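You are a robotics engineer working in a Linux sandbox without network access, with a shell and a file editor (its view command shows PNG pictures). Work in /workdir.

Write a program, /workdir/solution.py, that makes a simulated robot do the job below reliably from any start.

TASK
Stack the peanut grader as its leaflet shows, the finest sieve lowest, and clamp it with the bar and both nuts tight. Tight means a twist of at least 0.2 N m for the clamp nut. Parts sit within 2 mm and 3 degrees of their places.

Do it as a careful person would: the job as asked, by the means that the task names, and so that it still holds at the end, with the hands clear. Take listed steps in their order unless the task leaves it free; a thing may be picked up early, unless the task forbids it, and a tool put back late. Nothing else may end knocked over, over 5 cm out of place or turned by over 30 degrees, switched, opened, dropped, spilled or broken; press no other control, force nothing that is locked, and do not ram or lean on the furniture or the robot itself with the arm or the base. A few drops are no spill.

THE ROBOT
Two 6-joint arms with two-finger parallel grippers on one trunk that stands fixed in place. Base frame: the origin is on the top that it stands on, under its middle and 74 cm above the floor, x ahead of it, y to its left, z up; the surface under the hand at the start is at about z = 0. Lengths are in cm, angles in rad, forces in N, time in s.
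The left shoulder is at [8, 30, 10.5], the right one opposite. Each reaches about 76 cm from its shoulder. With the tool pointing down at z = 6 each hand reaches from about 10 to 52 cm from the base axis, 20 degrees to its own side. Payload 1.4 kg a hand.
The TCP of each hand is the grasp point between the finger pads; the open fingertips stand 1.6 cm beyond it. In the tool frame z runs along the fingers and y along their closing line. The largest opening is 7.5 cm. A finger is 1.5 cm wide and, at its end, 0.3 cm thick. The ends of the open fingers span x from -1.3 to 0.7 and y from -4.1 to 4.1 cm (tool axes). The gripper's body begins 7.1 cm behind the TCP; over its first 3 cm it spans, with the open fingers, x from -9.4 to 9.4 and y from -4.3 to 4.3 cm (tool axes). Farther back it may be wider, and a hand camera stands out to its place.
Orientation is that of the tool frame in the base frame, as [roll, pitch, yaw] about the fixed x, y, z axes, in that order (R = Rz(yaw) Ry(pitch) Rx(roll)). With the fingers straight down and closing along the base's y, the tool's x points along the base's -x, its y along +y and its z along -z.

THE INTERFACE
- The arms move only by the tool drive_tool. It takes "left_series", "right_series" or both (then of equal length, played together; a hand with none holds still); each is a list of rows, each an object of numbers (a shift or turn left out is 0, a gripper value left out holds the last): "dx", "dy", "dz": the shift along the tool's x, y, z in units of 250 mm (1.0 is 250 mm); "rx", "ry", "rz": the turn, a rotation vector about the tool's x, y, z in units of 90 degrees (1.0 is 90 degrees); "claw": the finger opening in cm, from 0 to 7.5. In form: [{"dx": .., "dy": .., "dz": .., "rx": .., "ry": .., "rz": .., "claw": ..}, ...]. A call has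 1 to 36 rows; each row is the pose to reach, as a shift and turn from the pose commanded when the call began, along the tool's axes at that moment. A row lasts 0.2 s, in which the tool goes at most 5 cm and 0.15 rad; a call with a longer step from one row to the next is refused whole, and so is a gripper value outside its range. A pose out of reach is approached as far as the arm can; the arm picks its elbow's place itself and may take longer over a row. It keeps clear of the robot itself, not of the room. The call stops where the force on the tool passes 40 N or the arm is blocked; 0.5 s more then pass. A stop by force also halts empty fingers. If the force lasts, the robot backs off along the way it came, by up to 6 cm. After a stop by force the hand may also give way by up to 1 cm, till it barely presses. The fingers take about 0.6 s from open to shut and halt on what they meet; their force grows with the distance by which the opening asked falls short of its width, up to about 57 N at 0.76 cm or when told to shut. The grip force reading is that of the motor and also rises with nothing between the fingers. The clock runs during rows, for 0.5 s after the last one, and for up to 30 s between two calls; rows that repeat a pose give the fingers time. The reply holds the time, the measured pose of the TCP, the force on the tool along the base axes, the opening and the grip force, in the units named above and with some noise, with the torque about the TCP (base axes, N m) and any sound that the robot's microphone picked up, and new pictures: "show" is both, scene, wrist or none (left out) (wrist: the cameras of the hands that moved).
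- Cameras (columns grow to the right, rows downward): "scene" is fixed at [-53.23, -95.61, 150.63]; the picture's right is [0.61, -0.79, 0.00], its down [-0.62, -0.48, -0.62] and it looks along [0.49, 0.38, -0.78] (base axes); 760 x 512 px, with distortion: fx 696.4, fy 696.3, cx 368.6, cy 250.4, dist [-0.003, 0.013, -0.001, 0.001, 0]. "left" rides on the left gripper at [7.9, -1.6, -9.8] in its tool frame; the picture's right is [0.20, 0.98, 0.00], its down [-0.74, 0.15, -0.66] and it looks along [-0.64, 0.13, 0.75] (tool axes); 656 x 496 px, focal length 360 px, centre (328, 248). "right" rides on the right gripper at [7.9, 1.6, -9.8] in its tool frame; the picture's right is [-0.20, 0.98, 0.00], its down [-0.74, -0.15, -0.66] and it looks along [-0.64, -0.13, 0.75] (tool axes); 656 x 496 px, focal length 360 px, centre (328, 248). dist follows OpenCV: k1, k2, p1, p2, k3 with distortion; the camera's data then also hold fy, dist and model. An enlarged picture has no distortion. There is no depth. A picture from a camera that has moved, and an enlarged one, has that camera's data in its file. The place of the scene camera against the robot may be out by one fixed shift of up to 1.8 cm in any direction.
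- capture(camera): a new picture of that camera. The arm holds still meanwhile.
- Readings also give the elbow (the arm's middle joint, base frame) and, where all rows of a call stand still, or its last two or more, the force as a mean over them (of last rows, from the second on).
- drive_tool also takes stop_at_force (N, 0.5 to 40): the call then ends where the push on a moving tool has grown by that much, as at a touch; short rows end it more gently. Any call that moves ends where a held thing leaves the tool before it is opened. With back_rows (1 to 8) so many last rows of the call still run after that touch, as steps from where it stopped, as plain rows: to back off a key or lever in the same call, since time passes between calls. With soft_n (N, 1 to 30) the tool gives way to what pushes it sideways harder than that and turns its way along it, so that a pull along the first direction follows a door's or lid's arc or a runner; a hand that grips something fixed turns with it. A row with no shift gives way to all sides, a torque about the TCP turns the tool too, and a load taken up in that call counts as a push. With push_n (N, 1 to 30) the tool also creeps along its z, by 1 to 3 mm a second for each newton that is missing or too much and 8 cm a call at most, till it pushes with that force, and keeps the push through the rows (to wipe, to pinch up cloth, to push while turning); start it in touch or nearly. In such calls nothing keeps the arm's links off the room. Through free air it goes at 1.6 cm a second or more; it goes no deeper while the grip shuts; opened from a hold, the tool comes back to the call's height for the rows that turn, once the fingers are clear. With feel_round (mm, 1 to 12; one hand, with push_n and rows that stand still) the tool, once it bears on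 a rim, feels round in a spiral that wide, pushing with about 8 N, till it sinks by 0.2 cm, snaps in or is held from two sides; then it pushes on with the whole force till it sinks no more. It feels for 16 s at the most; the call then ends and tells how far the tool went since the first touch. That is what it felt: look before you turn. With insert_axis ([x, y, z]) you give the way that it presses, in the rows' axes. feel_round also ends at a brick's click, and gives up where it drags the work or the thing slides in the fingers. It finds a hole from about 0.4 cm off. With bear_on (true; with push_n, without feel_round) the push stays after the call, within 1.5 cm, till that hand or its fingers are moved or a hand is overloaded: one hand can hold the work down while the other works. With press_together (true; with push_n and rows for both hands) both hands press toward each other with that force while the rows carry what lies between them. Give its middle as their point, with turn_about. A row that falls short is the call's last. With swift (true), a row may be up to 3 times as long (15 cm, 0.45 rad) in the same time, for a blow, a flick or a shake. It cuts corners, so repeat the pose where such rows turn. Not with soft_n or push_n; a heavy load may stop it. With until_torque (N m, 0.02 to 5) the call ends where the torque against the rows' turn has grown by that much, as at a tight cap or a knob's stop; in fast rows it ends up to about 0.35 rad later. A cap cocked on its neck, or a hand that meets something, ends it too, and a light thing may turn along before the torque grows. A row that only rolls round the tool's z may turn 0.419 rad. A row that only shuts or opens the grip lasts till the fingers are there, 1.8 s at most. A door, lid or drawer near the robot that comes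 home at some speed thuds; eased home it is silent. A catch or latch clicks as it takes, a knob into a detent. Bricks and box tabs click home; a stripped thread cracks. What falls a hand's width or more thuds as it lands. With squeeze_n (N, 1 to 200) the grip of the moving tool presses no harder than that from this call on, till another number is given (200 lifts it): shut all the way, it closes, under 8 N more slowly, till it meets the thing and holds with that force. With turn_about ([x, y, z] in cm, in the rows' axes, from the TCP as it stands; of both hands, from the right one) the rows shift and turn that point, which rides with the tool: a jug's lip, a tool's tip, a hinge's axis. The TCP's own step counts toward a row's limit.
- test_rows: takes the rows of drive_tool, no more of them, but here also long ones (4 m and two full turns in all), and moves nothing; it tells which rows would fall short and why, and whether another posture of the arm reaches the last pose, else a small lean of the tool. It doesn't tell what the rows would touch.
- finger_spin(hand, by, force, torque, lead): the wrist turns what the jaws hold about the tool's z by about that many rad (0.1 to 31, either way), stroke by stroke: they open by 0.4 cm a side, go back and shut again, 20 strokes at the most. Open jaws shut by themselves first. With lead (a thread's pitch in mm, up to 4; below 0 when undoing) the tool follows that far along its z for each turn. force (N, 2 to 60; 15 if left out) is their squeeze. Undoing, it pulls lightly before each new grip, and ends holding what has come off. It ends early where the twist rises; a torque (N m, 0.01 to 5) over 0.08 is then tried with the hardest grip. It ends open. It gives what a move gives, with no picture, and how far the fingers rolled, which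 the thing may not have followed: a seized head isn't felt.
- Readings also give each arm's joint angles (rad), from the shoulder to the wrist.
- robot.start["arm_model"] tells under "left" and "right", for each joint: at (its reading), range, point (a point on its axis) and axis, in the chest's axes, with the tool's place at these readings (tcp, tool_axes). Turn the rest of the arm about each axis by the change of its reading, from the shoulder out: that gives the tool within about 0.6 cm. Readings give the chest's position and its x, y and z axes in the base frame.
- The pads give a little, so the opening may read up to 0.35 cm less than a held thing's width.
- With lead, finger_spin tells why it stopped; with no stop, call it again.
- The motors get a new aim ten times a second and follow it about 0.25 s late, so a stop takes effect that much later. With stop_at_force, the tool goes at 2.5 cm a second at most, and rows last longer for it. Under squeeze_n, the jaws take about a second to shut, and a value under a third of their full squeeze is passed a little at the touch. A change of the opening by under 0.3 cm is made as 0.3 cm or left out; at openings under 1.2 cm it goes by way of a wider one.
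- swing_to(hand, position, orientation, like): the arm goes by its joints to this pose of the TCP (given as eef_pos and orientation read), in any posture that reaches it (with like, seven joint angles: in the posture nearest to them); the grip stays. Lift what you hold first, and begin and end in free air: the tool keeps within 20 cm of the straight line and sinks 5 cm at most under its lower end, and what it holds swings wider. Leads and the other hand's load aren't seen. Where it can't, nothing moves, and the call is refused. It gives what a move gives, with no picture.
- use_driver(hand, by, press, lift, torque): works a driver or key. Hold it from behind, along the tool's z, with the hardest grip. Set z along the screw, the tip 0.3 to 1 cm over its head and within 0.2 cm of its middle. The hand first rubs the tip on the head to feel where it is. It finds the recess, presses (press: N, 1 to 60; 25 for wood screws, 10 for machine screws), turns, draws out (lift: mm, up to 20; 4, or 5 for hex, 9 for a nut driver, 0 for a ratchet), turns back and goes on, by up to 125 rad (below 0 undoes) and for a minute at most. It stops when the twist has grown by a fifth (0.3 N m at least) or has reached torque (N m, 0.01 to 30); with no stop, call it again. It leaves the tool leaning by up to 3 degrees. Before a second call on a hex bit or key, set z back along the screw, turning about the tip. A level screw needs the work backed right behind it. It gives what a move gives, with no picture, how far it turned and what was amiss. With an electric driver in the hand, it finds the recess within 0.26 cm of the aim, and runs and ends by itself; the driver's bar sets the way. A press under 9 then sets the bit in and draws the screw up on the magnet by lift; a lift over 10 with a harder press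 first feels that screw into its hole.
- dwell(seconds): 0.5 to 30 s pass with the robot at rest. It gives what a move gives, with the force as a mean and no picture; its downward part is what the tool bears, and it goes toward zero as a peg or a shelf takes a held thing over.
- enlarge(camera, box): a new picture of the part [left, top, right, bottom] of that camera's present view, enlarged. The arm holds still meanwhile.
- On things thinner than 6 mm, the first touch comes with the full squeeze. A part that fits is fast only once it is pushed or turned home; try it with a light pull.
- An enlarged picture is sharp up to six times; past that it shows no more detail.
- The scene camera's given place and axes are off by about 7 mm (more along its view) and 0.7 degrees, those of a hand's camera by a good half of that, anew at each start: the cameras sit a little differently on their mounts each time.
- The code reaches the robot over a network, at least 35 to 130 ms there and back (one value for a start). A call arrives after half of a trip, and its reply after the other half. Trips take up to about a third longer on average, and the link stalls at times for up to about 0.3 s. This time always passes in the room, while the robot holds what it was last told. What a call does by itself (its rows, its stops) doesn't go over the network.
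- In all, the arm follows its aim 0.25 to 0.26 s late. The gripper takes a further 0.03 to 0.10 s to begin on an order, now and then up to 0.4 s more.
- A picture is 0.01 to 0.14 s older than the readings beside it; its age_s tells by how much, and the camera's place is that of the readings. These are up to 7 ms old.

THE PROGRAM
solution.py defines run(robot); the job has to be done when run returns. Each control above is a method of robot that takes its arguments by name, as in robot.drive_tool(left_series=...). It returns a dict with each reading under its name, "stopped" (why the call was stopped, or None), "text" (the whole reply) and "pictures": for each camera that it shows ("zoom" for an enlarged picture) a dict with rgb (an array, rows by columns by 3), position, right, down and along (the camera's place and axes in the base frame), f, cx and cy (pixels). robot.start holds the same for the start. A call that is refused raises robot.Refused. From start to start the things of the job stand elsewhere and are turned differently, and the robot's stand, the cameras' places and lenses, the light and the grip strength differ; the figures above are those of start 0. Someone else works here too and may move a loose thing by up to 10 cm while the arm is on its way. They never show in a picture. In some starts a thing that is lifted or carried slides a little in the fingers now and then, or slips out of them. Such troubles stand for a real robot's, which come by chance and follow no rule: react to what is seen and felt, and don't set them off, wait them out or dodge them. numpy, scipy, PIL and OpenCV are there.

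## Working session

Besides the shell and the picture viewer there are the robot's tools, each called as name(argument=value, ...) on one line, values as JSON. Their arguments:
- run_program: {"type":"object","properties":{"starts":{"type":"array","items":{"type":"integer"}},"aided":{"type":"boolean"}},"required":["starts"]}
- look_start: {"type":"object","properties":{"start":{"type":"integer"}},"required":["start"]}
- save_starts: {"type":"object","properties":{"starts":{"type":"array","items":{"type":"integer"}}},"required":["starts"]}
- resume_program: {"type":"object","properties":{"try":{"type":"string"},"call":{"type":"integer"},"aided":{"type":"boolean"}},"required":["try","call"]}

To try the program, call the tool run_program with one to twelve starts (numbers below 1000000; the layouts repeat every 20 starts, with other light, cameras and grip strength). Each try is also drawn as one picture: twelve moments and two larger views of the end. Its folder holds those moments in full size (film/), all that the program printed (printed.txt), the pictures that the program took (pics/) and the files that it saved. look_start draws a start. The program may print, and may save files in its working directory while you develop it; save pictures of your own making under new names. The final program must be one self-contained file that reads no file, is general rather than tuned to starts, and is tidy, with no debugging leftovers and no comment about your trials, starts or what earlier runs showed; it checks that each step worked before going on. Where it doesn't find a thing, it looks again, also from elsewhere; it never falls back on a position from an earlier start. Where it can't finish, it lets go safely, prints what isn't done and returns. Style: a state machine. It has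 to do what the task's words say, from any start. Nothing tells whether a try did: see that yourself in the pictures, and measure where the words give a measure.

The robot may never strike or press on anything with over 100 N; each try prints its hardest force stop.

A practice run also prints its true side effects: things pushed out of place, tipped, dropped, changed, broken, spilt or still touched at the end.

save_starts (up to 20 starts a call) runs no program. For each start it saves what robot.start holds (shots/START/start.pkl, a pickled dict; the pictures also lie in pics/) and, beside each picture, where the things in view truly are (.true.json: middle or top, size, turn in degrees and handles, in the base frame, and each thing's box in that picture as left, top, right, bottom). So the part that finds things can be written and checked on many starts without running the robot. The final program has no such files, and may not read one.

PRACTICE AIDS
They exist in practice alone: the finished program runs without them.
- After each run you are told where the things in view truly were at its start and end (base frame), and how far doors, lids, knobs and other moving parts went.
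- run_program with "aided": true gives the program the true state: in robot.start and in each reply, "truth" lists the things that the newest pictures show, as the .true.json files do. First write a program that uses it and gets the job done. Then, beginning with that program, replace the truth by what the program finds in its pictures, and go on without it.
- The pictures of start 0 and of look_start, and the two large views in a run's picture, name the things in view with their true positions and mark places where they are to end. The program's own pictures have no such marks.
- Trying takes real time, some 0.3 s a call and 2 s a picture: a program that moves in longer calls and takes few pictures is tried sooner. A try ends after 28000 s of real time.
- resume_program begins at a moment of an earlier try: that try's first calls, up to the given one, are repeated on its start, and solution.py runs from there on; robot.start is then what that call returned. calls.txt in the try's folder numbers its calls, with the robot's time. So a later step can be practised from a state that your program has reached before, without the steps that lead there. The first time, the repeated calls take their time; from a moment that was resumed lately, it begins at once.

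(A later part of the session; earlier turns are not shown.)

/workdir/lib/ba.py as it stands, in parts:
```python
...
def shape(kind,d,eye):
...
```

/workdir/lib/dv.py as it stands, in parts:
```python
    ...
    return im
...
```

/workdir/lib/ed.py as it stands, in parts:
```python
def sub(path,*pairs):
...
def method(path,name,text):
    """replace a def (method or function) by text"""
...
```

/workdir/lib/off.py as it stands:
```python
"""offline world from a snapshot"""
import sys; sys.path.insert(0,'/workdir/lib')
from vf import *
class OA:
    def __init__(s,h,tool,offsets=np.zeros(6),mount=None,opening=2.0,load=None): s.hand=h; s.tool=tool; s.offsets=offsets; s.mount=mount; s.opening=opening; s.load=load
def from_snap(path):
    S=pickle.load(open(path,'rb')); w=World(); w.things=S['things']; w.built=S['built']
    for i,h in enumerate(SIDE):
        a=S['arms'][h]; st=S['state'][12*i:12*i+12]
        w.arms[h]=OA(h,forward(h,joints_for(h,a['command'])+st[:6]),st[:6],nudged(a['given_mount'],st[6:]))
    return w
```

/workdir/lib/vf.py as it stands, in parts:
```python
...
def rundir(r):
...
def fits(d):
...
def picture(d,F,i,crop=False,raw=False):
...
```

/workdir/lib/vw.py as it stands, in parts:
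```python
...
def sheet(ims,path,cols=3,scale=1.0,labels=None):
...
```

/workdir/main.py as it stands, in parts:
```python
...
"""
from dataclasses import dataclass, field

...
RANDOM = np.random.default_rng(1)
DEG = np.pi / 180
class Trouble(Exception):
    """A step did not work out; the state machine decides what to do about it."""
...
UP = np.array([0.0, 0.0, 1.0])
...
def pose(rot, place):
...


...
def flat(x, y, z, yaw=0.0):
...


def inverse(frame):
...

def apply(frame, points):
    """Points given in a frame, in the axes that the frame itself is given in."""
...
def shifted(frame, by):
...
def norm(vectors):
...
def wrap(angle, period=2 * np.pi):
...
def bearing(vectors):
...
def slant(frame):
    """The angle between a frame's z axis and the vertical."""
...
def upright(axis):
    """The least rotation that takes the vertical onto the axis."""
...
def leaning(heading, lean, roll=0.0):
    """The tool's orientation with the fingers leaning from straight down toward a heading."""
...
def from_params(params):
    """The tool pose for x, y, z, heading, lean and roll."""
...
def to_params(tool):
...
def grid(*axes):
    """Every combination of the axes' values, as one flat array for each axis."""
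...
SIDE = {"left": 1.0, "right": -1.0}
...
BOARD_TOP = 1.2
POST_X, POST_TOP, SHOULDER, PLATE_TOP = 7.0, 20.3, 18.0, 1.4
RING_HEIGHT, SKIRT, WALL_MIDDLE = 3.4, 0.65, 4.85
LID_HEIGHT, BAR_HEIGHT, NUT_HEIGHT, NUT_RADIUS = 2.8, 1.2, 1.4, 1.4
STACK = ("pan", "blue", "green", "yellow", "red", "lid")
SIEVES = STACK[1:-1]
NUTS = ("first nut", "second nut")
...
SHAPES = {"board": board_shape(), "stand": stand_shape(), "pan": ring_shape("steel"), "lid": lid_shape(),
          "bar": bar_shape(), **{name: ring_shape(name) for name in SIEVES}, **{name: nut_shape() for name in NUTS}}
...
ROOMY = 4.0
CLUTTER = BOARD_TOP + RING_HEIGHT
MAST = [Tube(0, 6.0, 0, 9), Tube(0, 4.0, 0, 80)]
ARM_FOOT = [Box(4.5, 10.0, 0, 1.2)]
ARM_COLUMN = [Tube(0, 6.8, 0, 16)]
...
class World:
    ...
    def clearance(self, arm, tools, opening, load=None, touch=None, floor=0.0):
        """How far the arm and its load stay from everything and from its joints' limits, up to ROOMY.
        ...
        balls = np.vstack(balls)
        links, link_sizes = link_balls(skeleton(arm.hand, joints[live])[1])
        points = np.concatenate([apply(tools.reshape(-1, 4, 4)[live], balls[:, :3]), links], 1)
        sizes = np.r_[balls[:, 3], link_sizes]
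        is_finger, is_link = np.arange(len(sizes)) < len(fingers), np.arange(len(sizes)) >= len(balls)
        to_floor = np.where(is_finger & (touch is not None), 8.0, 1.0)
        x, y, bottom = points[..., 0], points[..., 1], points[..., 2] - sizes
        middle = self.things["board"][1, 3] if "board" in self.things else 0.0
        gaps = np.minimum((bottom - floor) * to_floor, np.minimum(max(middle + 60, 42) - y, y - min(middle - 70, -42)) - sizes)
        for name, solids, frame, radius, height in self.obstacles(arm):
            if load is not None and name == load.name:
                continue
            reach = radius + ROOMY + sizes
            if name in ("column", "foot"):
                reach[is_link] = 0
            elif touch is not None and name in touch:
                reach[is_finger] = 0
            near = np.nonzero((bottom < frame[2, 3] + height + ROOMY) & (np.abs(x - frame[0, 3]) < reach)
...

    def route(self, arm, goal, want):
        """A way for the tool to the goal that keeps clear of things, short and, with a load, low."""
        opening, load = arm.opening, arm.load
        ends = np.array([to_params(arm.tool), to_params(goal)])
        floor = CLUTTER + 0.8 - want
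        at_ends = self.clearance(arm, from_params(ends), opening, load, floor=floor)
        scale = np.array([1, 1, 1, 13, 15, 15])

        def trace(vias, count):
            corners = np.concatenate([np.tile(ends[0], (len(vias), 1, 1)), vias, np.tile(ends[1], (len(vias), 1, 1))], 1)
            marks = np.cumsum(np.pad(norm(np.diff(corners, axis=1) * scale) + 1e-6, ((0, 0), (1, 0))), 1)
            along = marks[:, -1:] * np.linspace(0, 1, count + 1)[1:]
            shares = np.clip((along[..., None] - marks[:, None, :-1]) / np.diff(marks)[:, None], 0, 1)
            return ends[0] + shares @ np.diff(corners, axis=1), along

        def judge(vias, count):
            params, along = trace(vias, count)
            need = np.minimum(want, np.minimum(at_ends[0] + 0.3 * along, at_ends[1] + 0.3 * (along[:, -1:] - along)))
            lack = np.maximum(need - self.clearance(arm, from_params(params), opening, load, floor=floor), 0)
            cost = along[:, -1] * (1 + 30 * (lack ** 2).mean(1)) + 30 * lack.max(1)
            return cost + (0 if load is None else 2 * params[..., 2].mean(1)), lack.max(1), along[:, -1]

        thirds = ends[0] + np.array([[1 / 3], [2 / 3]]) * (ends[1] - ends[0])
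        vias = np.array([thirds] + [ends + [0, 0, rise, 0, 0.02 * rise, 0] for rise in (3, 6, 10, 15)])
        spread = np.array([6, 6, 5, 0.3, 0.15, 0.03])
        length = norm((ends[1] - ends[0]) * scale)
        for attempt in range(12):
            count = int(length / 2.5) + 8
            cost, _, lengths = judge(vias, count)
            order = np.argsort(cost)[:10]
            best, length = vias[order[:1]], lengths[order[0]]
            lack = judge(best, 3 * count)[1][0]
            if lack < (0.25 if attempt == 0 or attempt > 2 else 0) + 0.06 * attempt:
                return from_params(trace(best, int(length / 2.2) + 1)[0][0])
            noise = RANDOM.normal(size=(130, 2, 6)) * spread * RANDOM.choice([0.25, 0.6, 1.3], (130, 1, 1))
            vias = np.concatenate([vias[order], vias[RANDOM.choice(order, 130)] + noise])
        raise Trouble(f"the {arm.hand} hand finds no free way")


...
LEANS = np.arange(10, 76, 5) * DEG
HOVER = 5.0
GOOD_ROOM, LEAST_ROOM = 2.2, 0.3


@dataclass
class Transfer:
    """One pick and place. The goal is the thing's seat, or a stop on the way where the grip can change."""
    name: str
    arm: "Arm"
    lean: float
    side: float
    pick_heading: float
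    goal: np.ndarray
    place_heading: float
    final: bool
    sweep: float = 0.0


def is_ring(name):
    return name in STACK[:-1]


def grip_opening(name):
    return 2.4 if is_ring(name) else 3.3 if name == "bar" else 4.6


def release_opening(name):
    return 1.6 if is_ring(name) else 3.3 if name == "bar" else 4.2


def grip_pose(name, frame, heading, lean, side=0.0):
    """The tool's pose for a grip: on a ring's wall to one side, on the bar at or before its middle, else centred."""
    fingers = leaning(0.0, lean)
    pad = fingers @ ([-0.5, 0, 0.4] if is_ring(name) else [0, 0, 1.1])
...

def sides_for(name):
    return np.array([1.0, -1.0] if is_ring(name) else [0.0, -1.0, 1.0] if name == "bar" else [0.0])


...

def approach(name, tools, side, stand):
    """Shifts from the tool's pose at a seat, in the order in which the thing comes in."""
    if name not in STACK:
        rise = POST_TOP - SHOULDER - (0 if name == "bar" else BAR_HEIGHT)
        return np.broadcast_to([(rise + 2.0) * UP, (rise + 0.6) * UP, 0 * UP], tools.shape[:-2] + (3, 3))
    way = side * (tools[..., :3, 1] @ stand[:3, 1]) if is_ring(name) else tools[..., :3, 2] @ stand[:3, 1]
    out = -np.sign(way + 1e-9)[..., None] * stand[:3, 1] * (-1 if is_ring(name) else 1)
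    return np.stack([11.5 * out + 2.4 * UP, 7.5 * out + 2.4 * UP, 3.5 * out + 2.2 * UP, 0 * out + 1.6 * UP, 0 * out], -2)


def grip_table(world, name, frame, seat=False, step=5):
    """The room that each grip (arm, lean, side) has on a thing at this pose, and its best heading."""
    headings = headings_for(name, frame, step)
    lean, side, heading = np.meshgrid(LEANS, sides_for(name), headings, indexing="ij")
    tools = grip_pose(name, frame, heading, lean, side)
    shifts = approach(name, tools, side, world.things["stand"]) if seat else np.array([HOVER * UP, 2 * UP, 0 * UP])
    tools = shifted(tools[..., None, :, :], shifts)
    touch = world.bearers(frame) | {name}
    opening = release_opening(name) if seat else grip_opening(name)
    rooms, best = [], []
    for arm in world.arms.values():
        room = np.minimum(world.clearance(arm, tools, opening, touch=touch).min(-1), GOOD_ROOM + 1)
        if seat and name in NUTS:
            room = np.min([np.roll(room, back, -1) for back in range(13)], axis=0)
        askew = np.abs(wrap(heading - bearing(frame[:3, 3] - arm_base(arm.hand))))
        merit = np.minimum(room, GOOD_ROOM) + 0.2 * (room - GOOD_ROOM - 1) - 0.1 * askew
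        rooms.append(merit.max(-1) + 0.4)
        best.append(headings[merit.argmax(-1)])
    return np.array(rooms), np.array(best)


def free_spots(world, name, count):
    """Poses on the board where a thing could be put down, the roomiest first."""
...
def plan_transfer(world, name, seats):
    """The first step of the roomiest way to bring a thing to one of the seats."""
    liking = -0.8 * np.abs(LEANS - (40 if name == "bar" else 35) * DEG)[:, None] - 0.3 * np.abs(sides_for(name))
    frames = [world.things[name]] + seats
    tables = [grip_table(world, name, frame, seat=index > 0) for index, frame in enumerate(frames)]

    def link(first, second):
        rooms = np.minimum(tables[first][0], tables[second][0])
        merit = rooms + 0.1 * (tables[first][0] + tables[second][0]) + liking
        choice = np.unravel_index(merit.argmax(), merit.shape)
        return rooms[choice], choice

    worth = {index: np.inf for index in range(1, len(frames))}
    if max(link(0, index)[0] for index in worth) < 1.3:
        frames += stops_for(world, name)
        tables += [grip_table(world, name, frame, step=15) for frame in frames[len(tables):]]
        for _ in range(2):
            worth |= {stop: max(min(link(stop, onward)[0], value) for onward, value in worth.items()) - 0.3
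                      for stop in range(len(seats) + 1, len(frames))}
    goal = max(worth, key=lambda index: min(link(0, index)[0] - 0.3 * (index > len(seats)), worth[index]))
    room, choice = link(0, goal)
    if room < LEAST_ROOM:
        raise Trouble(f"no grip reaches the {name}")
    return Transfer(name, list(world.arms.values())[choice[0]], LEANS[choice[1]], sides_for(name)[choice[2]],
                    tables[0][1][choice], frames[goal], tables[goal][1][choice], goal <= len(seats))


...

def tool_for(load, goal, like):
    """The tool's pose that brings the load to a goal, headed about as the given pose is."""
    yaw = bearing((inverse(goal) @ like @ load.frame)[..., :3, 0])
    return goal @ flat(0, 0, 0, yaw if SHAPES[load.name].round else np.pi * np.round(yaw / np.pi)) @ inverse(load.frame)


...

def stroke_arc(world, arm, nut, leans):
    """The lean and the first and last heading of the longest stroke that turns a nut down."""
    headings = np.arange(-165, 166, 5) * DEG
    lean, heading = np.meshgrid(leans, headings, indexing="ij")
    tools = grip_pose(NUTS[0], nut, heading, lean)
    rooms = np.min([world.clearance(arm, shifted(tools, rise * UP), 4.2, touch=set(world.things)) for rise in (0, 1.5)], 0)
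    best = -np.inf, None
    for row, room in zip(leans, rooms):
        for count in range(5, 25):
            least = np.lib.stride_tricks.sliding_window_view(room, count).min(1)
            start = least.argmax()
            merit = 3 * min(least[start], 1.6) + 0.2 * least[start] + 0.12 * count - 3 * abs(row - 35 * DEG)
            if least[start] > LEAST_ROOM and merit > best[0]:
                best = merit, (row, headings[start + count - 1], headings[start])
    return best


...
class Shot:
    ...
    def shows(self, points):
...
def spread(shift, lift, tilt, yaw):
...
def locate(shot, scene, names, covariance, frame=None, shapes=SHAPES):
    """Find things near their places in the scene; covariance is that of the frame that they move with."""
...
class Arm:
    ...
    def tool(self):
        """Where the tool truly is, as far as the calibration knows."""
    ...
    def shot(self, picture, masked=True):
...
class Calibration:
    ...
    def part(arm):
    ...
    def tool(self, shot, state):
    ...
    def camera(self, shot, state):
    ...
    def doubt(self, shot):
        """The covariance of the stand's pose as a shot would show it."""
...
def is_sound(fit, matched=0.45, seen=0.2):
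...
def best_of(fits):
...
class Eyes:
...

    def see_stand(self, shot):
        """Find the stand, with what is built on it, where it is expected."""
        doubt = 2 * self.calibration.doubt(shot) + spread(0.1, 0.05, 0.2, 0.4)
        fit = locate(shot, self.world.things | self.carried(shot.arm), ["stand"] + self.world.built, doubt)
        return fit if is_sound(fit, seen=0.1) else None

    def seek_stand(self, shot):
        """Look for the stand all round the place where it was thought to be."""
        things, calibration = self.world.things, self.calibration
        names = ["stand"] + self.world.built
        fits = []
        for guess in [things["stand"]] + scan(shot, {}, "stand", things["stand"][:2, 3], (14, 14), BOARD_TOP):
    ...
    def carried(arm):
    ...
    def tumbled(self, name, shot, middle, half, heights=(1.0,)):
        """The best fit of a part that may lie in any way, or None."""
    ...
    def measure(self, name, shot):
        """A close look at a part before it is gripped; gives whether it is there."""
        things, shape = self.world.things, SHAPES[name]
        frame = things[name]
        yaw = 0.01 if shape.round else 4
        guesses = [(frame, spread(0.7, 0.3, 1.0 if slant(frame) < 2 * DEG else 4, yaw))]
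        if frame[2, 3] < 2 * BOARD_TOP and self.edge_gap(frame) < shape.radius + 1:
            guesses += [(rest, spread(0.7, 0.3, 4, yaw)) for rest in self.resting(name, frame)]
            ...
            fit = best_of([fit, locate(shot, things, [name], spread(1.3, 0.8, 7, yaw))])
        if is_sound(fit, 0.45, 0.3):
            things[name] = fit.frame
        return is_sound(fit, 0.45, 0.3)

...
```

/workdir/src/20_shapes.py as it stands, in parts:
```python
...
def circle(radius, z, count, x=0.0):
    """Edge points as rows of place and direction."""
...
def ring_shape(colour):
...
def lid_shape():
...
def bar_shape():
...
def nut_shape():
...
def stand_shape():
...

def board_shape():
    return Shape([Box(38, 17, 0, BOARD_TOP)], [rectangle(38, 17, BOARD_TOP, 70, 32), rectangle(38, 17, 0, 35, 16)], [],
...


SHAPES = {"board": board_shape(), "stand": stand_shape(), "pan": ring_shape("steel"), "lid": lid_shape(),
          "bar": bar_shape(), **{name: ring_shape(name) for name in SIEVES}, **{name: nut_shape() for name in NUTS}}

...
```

```bash
cd /workdir; grep -n -A8 "^align lid\|^release lid\|^carry bar \[312" runs/018_start19/log.txt | cut -c1-170 | head -60
```

```text
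658:release lid [261] t=420 cpu=52
659-        fit 552 s88 lid ev 2.39 m 0.91 seen 1.00 step [-0.05 -0.03  0.06] [ 0.01 -0.26  0.  ]
660-        fit 553 s88 lid ev 2.39 m 0.91 seen 1.00 step [-0.05 -0.03 -0.14] [-0.43  0.27  0.  ]
661-reach lid [265] t=425 cpu=52
662-    plan lid right lean 35 side 0.0 pick -5 place 10 final True goal [37.12  0.61 16.35]
663-        fit 554 s89 lid ev 2.00 m 0.92 seen 0.85 step [ 0.04 -0.15 -0.04] [ 0.01 -0.09 -0.  ]
664-        fit 555 s89 lid ev 2.00 m 0.93 seen 0.85 step [ 0.04 -0.15 -0.18] [-0.42  0.19  0.  ]
665-        fit 556 s89 lid ev 2.00 m 0.92 seen 0.85 step [ 0. -0. -0.] [-0.01 -0.02  0.  ]
666-        fit 557 s89 bar ev -1.00 m 0.00 seen 0.00 step [ 0.8  -0.82  0.1 ] [-0.05  0.23  0.63]
--
678:align lid [277] t=445 cpu=54
679-        fit 565 s93 lid ev 1.64 m 0.87 seen 0.70 step [ 0.01 -0.02 -0.01] [-0.21 -0.03 -0.02]
680-        fit 566 s93 stand+ ev 0.57 m 0.77 seen 0.32 step [ 0.1  -0.11 -0.04] [ 0.12 -0.11 -0.76]
681-    sight [278] [ 0.24 -0.03 -1.98] [-0.01 -0.1  -0.25] load [ 1.19 -0.03  2.76] F [-7.3, -7.1, -7.8] TRUE [-0.1  -0.3  17.25] tilt 0
682-        fit 567 s94 lid ev 1.72 m 0.86 seen 0.69 step [ 0.   -0.02  0.  ] [-0.21 -0.06 -0.02]
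683-        fit 568 s94 stand+ ev 0.57 m 0.75 seen 0.34 step [ 0.14 -0.18 -0.09] [-0.09 -0.1  -0.68]
684-    sight [284] [ 0.11  0.02 -0.94] [ 0.08 -0.16  0.06] load [ 1.2  -0.03  2.75] F [-4.1, -6.5, -7.5] TRUE [-0.   -0.1  16.15] tilt 0
685-lower lid [284] t=452 cpu=54
686-        fit 569 s95 lid ev 1.60 m 0.83 seen 0.69 step [-0.01 -0.03  0.01] [-0.26 -0.04 -0.02]
--
689:release lid [286] t=455 cpu=55
690-        fit 571 s96 stand+ ev 0.15 m 0.55 seen 0.19 step [ 0.08  0.02 -0.28] [ 0.03  0.14 -1.3 ]
691-        fit 572 s96 lid ev 2.13 m 0.86 seen 0.98 step [ 0.09  0.06 -0.06] [-0.38 -0.16 -0.  ]
692-    placed [290] lid [-0.04  0.11 15.22] tilt 0.0 TRUE [-0.2   0.1  15.15] tilt 0
693-choose lid [290] t=460 cpu=55
694-        fit 573 s98 bar ev 1.73 m 0.96 seen 0.99 step [-0.01 -0.06 -0.05] [0.22 0.07 0.21]
695-        fit 574 s98 first nut ev 1.58 m 0.92 seen 1.00 step [-0.2   0.2   0.04] [0.07 0.2  0.  ]
696-        fit 575 s98 second nut ev 0.58 m 0.95 seen 0.39 step [-0.04 -0.08 -0.  ] [0.04 0.06 0.  ]
697-reach bar [291] t=460 cpu=55
--
737:carry bar [312] t=499 cpu=62
738-        fit 599 s109 bar ev 1.19 m 0.98 seen 0.59 step [0.01 0.03 0.01] [ 0.    0.3  -0.02]
739-        fit 600 s109 stand+ ev 0.07 m 0.24 seen 0.09 step [0.14 0.48 0.03] [-0.09  0.03 -1.49]
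740-    sight [314] [-0.21 -0.18 -4.2 ] [-0.55  0.62 -0.38] load [0.93 0.   1.46] F [-7.5, 4.6, -9.7] TRUE [-0.2   0.   22.65] tilt 0
741-align bar [315] t=505 cpu=63
742-        fit 601 s110 bar ev 1.09 m 0.97 seen 0.59 step [0.01 0.   0.  ] [-0.03  0.33 -0.01]
743-        fit 602 s110 stand+ ev 0.17 m 0.36 seen 0.08 step [ 0.07  0.16 -0.35] [ 0.4   0.34 -1.41]
744-        fit 603 s110 stand+ ev 0.11 m 0.31 seen 0.08 step [-0.01 -0.26 -0.53] [-1.08  0.63 -1.2 ]
745-        fit 604 s110 stand+ ev -0.31 m 0.13 seen 0.16 step [-0.21 -0.14 -0.37] [-0.11  0.76  2.82]
```

```bash
cd /workdir; python lib/vf.py 018 568 571 600 602
```

```text
(no output)
```

View /workdir/view/a.png

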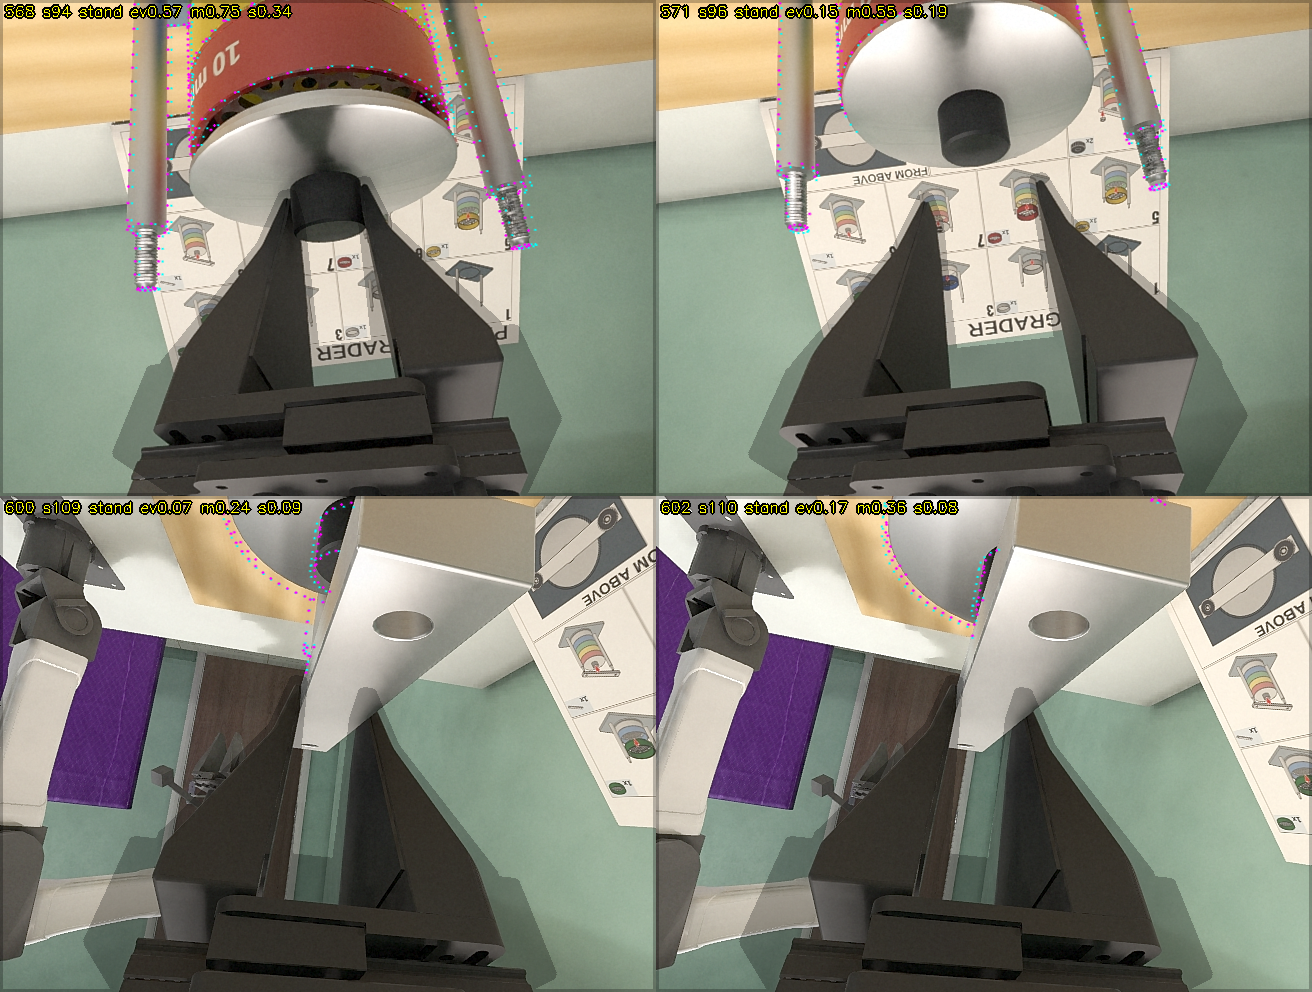

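```bash
cd /workdir; python - <<'P'
import sys; sys.path.insert(0,'lib')
from off import *
d=rundir('018'); F=fits(d); ims=[]
for i,box in ((600,(180,0,400,170)),(602,(180,0,400,170)),(571,(420,50,560,210)),(571,(100,100,240,250))):
    im,l=picture(d,F,i); ims.append(cv2.resize(im[box[1]:box[3],box[0]:box[2]],None,fx=3,fy=3,interpolation=cv2.INTER_CUBIC))
sheet(ims,'view/a.png',2)
print({k:v[:3,3] for k,v in F[600][2].items()}); print(F[600][1])
P
```

```text
{'board': array([37.1 ,  0.69,  0.  ]), 'stand': array([37.08,  0.52,  1.2 ]), 'first nut': array([41.89, 21.27,  1.22]), 'second nut': array([50.68, -1.16,  1.19]), 'pan': array([37.11,  0.59,  2.61]), 'blue': array([37.01,  0.51,  5.38]), 'green': array([37.09,  0.54,  8.15]), 'yellow': array([37.07,  0.5 , 10.93]), 'red': array([37.12,  0.48, 13.7 ]), 'lid': array([37.19,  0.57, 16.48]), 'bar': array([37.29,  0.7 , 23.82])}
[[ 0.98  0.14  0.15 35.32]
 [ 0.17 -0.15 -0.97 13.09]
 [-0.11  0.98 -0.18 28.26]
 [ 0.    0.    0.    1.  ]]
```

View /workdir/view/a.png

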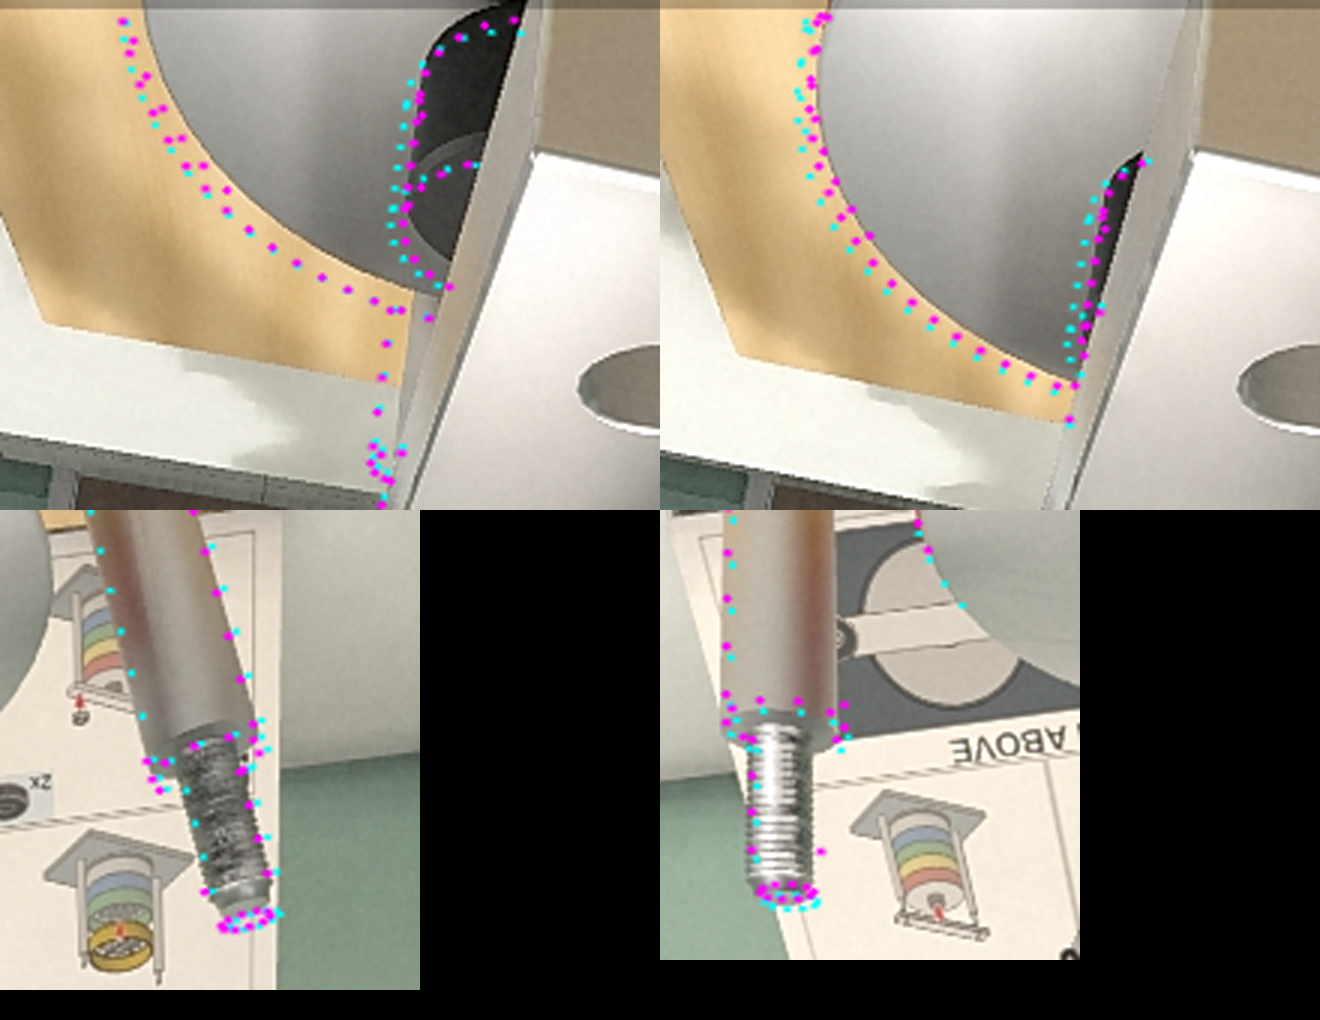

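```bash
cd /workdir; PYTHONPATH=lib python - <<'P'
from ed import *
# shapes
sub('20_shapes','''def board_shape():''','''def posts_shape():
    """The stand without its plate, for pictures that show only its top."""
    stand = stand_shape()
    return replace(stand, edges=stand.edges[-6::3] + stand.edges[-4::3], spots={},
                   outlines=[(tube, 3 * count // 2) for tube, count in stand.outlines])


def board_shape():''',
'''SHAPES = {"board": board_shape(), "stand": stand_shape(), "pan": ring_shape("steel"), "lid": lid_shape(),
          "bar": bar_shape(), **{name: ring_shape(name) for name in SIEVES}, **{name: nut_shape() for name in NUTS}}''',
'''SHAPES = {"board": board_shape(), "stand": stand_shape(), "posts": posts_shape(), "pan": ring_shape("steel"),
          "lid": lid_shape(), "bar": bar_shape(),
          **{name: ring_shape(name) for name in SIEVES}, **{name: nut_shape() for name in NUTS}}''')
method('20_shapes','posts_shape','''
def posts_shape():
    """The stand without its plate, for pictures that show only its upper part."""
    stand = stand_shape()
    edges = [circle(radius, z, 16, x) for x in (POST_X, -POST_X) for radius, z in ((0.69, SHOULDER), (0.3, POST_TOP))]
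    return replace(stand, edges=edges, outlines=[(tube, count + 6) for tube, count in stand.outlines], spots={})
''')
sub('00_head','from dataclasses import dataclass, field','from dataclasses import dataclass, replace')
# world
sub('30_world','''CLUTTER = BOARD_TOP + RING_HEIGHT
''','''CLUTTER = BOARD_TOP + RING_HEIGHT
CEILING = 58.0
''','''        gaps = np.minimum((bottom - floor) * to_floor, np.minimum(max(middle + 60, 42) - y, y - min(middle - 70, -42)) - sizes)
''','''        walls = np.min([max(middle + 60, 42) - y, y - min(middle - 70, -42), CEILING - points[..., 2]], axis=0)
        gaps = np.minimum((bottom - floor) * to_floor, walls - sizes)
''')
method('30_world','route','''
    def route(self, arm, goal, want):
        """A way for the tool to the goal, short and, with a load, low, with the room wanted or as near to it as can be."""
        ends = np.array([to_params(arm.tool), to_params(goal)])
        scale = np.array([1, 1, 1, 13, 15, 15])

        def trace(vias, count):
            corners = np.concatenate([np.tile(ends[0], (len(vias), 1, 1)), vias, np.tile(ends[1], (len(vias), 1, 1))], 1)
            marks = np.cumsum(np.pad(norm(np.diff(corners, axis=1) * scale) + 1e-6, ((0, 0), (1, 0))), 1)
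            along = marks[:, -1:] * np.linspace(0, 1, count + 1)
            shares = np.clip((along[..., None] - marks[:, None, :-1]) / np.diff(marks)[:, None], 0, 1)
            return ends[0] + shares @ np.diff(corners, axis=1), along

        def judge(vias, count, want):
            params, along = trace(vias, count)
            room = self.clearance(arm, from_params(params), arm.opening, arm.load, floor=CLUTTER + 0.8 - want)
            need = np.minimum(want, np.minimum(room[:, :1] + 0.3 * along, room[:, -1:] + 0.3 * (along[:, -1:] - along)))
            lack = np.maximum(need - room, 0)
            cost = along[:, -1] * (1 + 30 * (lack ** 2).mean(1)) + 30 * lack.max(1)
            return cost + (0 if arm.load is None else 2 * params[..., 2].mean(1)), lack.max(1), along[:, -1]

        thirds = ends[0] + np.array([[1 / 3], [2 / 3]]) * (ends[1] - ends[0])
        back = np.array([np.r_[-tool[:3, 2], 0, 0, 0] for tool in (arm.tool, goal)])
        vias = np.array([thirds] + [ends + [0, 0, rise, 0, 0.02 * rise, 0] for rise in (3, 6, 10, 15)]
                        + [ends + 3 * back, ends + 8 * back])
        jitter = np.array([6, 6, 5, 0.3, 0.15, 0.03])
        length = norm((ends[1] - ends[0]) * scale)
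        for attempt in range(30):
            count, wanted = int(length / 2.5) + 8, max(1.1, want - 0.12 * max(0, attempt - 3))
            cost, _, lengths = judge(vias, count, wanted)
            order = np.argsort(cost)[:10]
            best, length = vias[order[:1]], lengths[order[0]]
            if attempt not in (1, 2) and judge(best, 3 * count, wanted)[1][0] < 0.25 + 0.015 * attempt:
                return from_params(trace(best, int(length / 2.2) + 1)[0][0, 1:])
            noise = RANDOM.normal(size=(130, 2, 6)) * jitter * RANDOM.choice([0.25, 0.6, 1.3, 2.2], (130, 1, 1))
            vias = np.concatenate([vias[order], vias[RANDOM.choice(order, 130)] + noise])
        raise Trouble(f"the {arm.hand} hand finds no free way")
''')
# plans
sub('40_plans','''    """One pick and place. The goal is the thing's seat, or a stop on the way where the grip can change."""
    name: str
    arm: "Arm"
    lean: float
    side: float
    pick_heading: float
    goal: np.ndarray
    place_heading: float
    final: bool
    sweep: float = 0.0
''','''    """One pick and place. The goal is the thing's seat, or a stop on the way where the grip can change.

    Lean, side and heading give the grip at the pick; hold is the tool's pose at the goal, in the goal's axes.
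    """
    name: str
    arm: "Arm"
    lean: float
    side: float
    heading: float
    goal: np.ndarray
    hold: np.ndarray
    final: bool


@dataclass
class Stroke:
    """The arc of headings along which a hand turns a nut down."""
    arm: "Arm"
    lean: float
    first: float
    last: float
    merit: float

    def tools(self, nut):
        count = int((self.first - self.last) / (6 * DEG)) + 2
        return grip_pose(NUTS[0], nut, np.linspace(self.first, self.last, count), self.lean)
''',
'''GOOD_ROOM, LEAST_ROOM = 2.2, 0.3
''','''GOOD_ROOM, LEAST_ROOM = 2.2, 0.3
TUMBLED = 35 * DEG
''',
'''def sides_for(name):
    return np.array([1.0, -1.0] if is_ring(name) else [0.0, -1.0, 1.0] if name == "bar" else [0.0])
''','''def tumbled_grip(frame, heading, lean):
    """The tool's pose for a grip across the head of a nut that does not stand upright."""
    if np.sin(slant(frame)) > 0.3:
        heading = heading + wrap(bearing(frame[:3, 2]) - heading, np.pi)
    fingers = leaning(heading, lean)
    place = apply(frame, 0.9 * UP) - fingers @ [0, 0, 1.0]
    ground = apply(frame, np.vstack(SHAPES[NUTS[0]].edges)[:, :3])[:, 2].min()
    lowest = place[..., 2] + np.minimum((fingers @ [0.6, 0, 1.6])[..., 2], (fingers @ [-0.4, 0, 1.6])[..., 2])
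    return pose(fingers, place + np.maximum(ground + 0.2 - lowest, 0)[..., None] * UP)


def sides_for(name):
    return np.array([1.0, -1.0] if is_ring(name) else [0.0, -1.0, 1.0] if name == "bar" else [0.0])
''')
method('40_plans','approach','''
def beside(hand, tools):
    """The shift of the held bar that uncovers the studs to the hand's camera."""
    return 2.6 * SIDE[hand] * tools[..., :3, 1] * [1, 1, 0]


def approach(name, hand, tools, side, stand):
    """Shifts from the tool's pose at a seat, in the order in which the thing comes in."""
    if name not in STACK:
        aside = beside(hand, tools) * (name == "bar")
        tip = (POST_TOP - SHOULDER - (0 if name == "bar" else BAR_HEIGHT)) * UP
        return np.stack([aside + tip + 1.8 * UP, aside + tip + 0.6 * UP, 0 * aside + tip, 0 * aside], -2)
    way = side * (tools[..., :3, 1] @ stand[:3, 1]) if is_ring(name) else tools[..., :3, 2] @ stand[:3, 1]
    out = -np.sign(way + 1e-9)[..., None] * stand[:3, 1] * (-1 if is_ring(name) else 1)
    return np.stack([11.5 * out + 2.4 * UP, 7.5 * out + 2.4 * UP, 3.5 * out + 2.2 * UP, 0 * out + 1.6 * UP, 0 * out], -2)
''')
sub('40_plans','''    shifts = approach(name, tools, side, world.things["stand"]) if seat else np.array([HOVER * UP, 2 * UP, 0 * UP])
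    tools = shifted(tools[..., None, :, :], shifts)
''','','''        room = np.minimum(world.clearance(arm, tools, opening, touch=touch).min(-1), GOOD_ROOM + 1)
''','''        shifts = approach(name, arm.hand, tools, side, world.things["stand"]) if seat else DESCENT
        room = world.clearance(arm, shifted(tools[..., None, :, :], shifts), opening, touch=touch)
        room = np.minimum(room.min(-1), GOOD_ROOM + 1)
''','''HOVER = 5.0
''','''HOVER = 5.0
DESCENT = np.outer([HOVER, 2, 0], UP)
''','''    return Transfer(name, list(world.arms.values())[choice[0]], LEANS[choice[1]], sides_for(name)[choice[2]],
                    tables[0][1][choice], frames[goal], tables[goal][1][choice], goal <= len(seats))
''','''    arm, lean, side = list(world.arms.values())[choice[0]], LEANS[choice[1]], sides_for(name)[choice[2]]
    hold = inverse(frames[goal]) @ grip_pose(name, frames[goal], tables[goal][1][choice], lean, side)
    return Transfer(name, arm, lean, side, tables[0][1][choice], frames[goal], hold, goal <= len(seats))


def plan_righting(world, name):
    """A transfer that pitches a tumbled nut as near to upright as the hand can, and sets it down to fall flat."""
    frame, spots = world.things[name], np.array(free_spots(world, name, 8))
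    heading, lean = grid(np.arange(-150, 151, 15) * DEG, np.arange(-35, 56, 5) * DEG)
    picks, fingers = tumbled_grip(frame, heading, lean), leaning(heading, lean)
    places = pose(fingers, spots[:, None, :3, 3] + 1.3 * UP - fingers @ [0, 0, 1.0])
    tilts = np.arccos(np.clip(frame[:3, 2] @ picks[:, :3, :3] @ fingers[:, 2].T, -1, 1))
    best, plan = -np.inf, None
    for arm in world.arms.values():
        at_pick, at_place = (world.clearance(arm, shifted(tools[..., None, :, :], DESCENT), grip_opening(name),
                                             touch={name}).min(-1) for tools in (picks, places))
        rooms = np.minimum(at_pick[:, None], at_place.max(0))
        merit = np.where(rooms > LEAST_ROOM, np.minimum(rooms, 1.5) - np.maximum(tilts, 0.3) / (15 * DEG), -np.inf)
        merit += RANDOM.uniform(0, 0.1, len(lean))
        pick, place = np.unravel_index(merit.argmax(), merit.shape)
        if merit[pick, place] > best:
            spot, hold = at_place[:, place].argmax(), inverse(frame) @ picks[pick]
            goal = places[spot, place] @ inverse(hold)
            goal = shifted(goal, (BOARD_TOP - apply(goal, np.vstack(SHAPES[name].edges)[:, :3])[:, 2].min()) * UP)
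            best, plan = merit[pick, place], Transfer(name, arm, lean[pick], 0.0, heading[pick], goal, hold, False)
    if plan is None:
        raise Trouble(f"no grip reaches the tumbled {name}")
    return plan
''','''- 0.3 * np.abs(sides_for(name))
''','''- 0.3 * (sides_for(name) > 0) * (name == "bar")
''')
method('40_plans','tool_for','''
def tool_for(load, goal, hold):
    """The tool's pose that brings the load to a goal, held about as planned."""
    yaw = bearing((hold @ load.frame)[:3, 0])
    return goal @ flat(0, 0, 0, yaw if SHAPES[load.name].round else np.pi * np.round(yaw / np.pi)) @ inverse(load.frame)
''')
method('40_plans','stroke_arc','''
def best_stroke(world, arms, leans, nut):
    """The long and roomy stroke that turns a nut down best."""
    headings = np.arange(-165, 166, 5) * DEG
    tools = grip_pose(NUTS[0], nut, *np.meshgrid(headings, leans))
    strokes = []
    for arm in arms:
        rooms = np.min([world.clearance(arm, shifted(tools, rise * UP), release_opening(NUTS[0]), touch=set(world.things))
                        for rise in (0, 1.5)], axis=0)
        for lean, room in zip(leans, rooms):
            for count in range(5, 27):
                least = np.lib.stride_tricks.sliding_window_view(room, count).min(1)
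                start = least.argmax()
                merit = 3 * min(least[start], 1.6) + 0.2 * least[start] + 0.12 * count - 3 * abs(lean - 35 * DEG)
                if least[start] > LEAST_ROOM:
                    strokes.append(Stroke(arm, lean, headings[start + count - 1], headings[start], merit))
    if not strokes:
        raise Trouble("no hand has room to turn the nut")
    return max(strokes, key=lambda stroke: stroke.merit)
''')
# eyes
method('70_eyes','see_stand','''
    def see_stand(self, shot):
        """Find the stand, with what is built on it, where it is expected."""
        scene = self.world.things | self.carried(shot.arm)
        names = [name for name in ["stand"] + self.world.built
                 if shot.shows(apply(scene[name], SHAPES[name].edges[0][:, :3])).mean() > 0.2]
        if "stand" not in names:
            scene["posts"], names = scene.pop("stand"), ["posts"] + names
        fit = locate(shot, scene, names, 2 * self.calibration.doubt(shot) + spread(0.1, 0.05, 0.2, 0.4))
        return fit if is_sound(fit, seen=0.1) else None
''')
sub('70_eyes','''        yaw = 0.01 if shape.round else 4
        guesses = [(frame, spread(0.7, 0.3, 1.0 if slant(frame) < 2 * DEG else 4, yaw))]
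''','''        yaw = 0.01 if shape.round and slant(frame) < TUMBLED else 4
        guesses = [(frame, spread(0.7, 0.3, 1.0 if slant(frame) < 2 * DEG else 4, yaw))]
''','''        if is_sound(fit, 0.45, 0.3):
            things[name] = fit.frame
''','''        if name in NUTS and not is_sound(fit, 0.8, 0.4):
            fit = best_of(each for each in (fit, self.tumbled(name, shot, frame[:2, 3], (7, 7))) if each is not None)
        if is_sound(fit, 0.45, 0.3):
            things[name] = fit.frame
''')
P
grep -n "orbit\|stroke_arc\|place_heading\|pick_heading" -r src lib/dev.py
```

```text
src/80_job.py:184:        heading = plan.pick_heading
src/80_job.py:240:        return tool_for(plan.arm.load, goal, grip_pose(plan.name, goal, plan.place_heading, plan.lean, plan.side))
src/80_job.py:259:            arc = stroke_arc(world, arm, stand @ plan.goal, [plan.lean])[1]
src/80_job.py:260:            plan.place_heading, plan.sweep = arc[1], arc[1] - arc[2]
src/40_plans.py:213:def orbit(tool, frame, angles):
lib/dev.py:71:        p=pt(*a); log(f'    plan {p.name} {p.arm.hand} lean {p.lean/DEG:.0f} side {p.side} pick {p.pick_heading/DEG:.0f} place {p.place_heading/DEG:.0f} final {p.final} goal {p.goal[:3,3]}'); return p
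```

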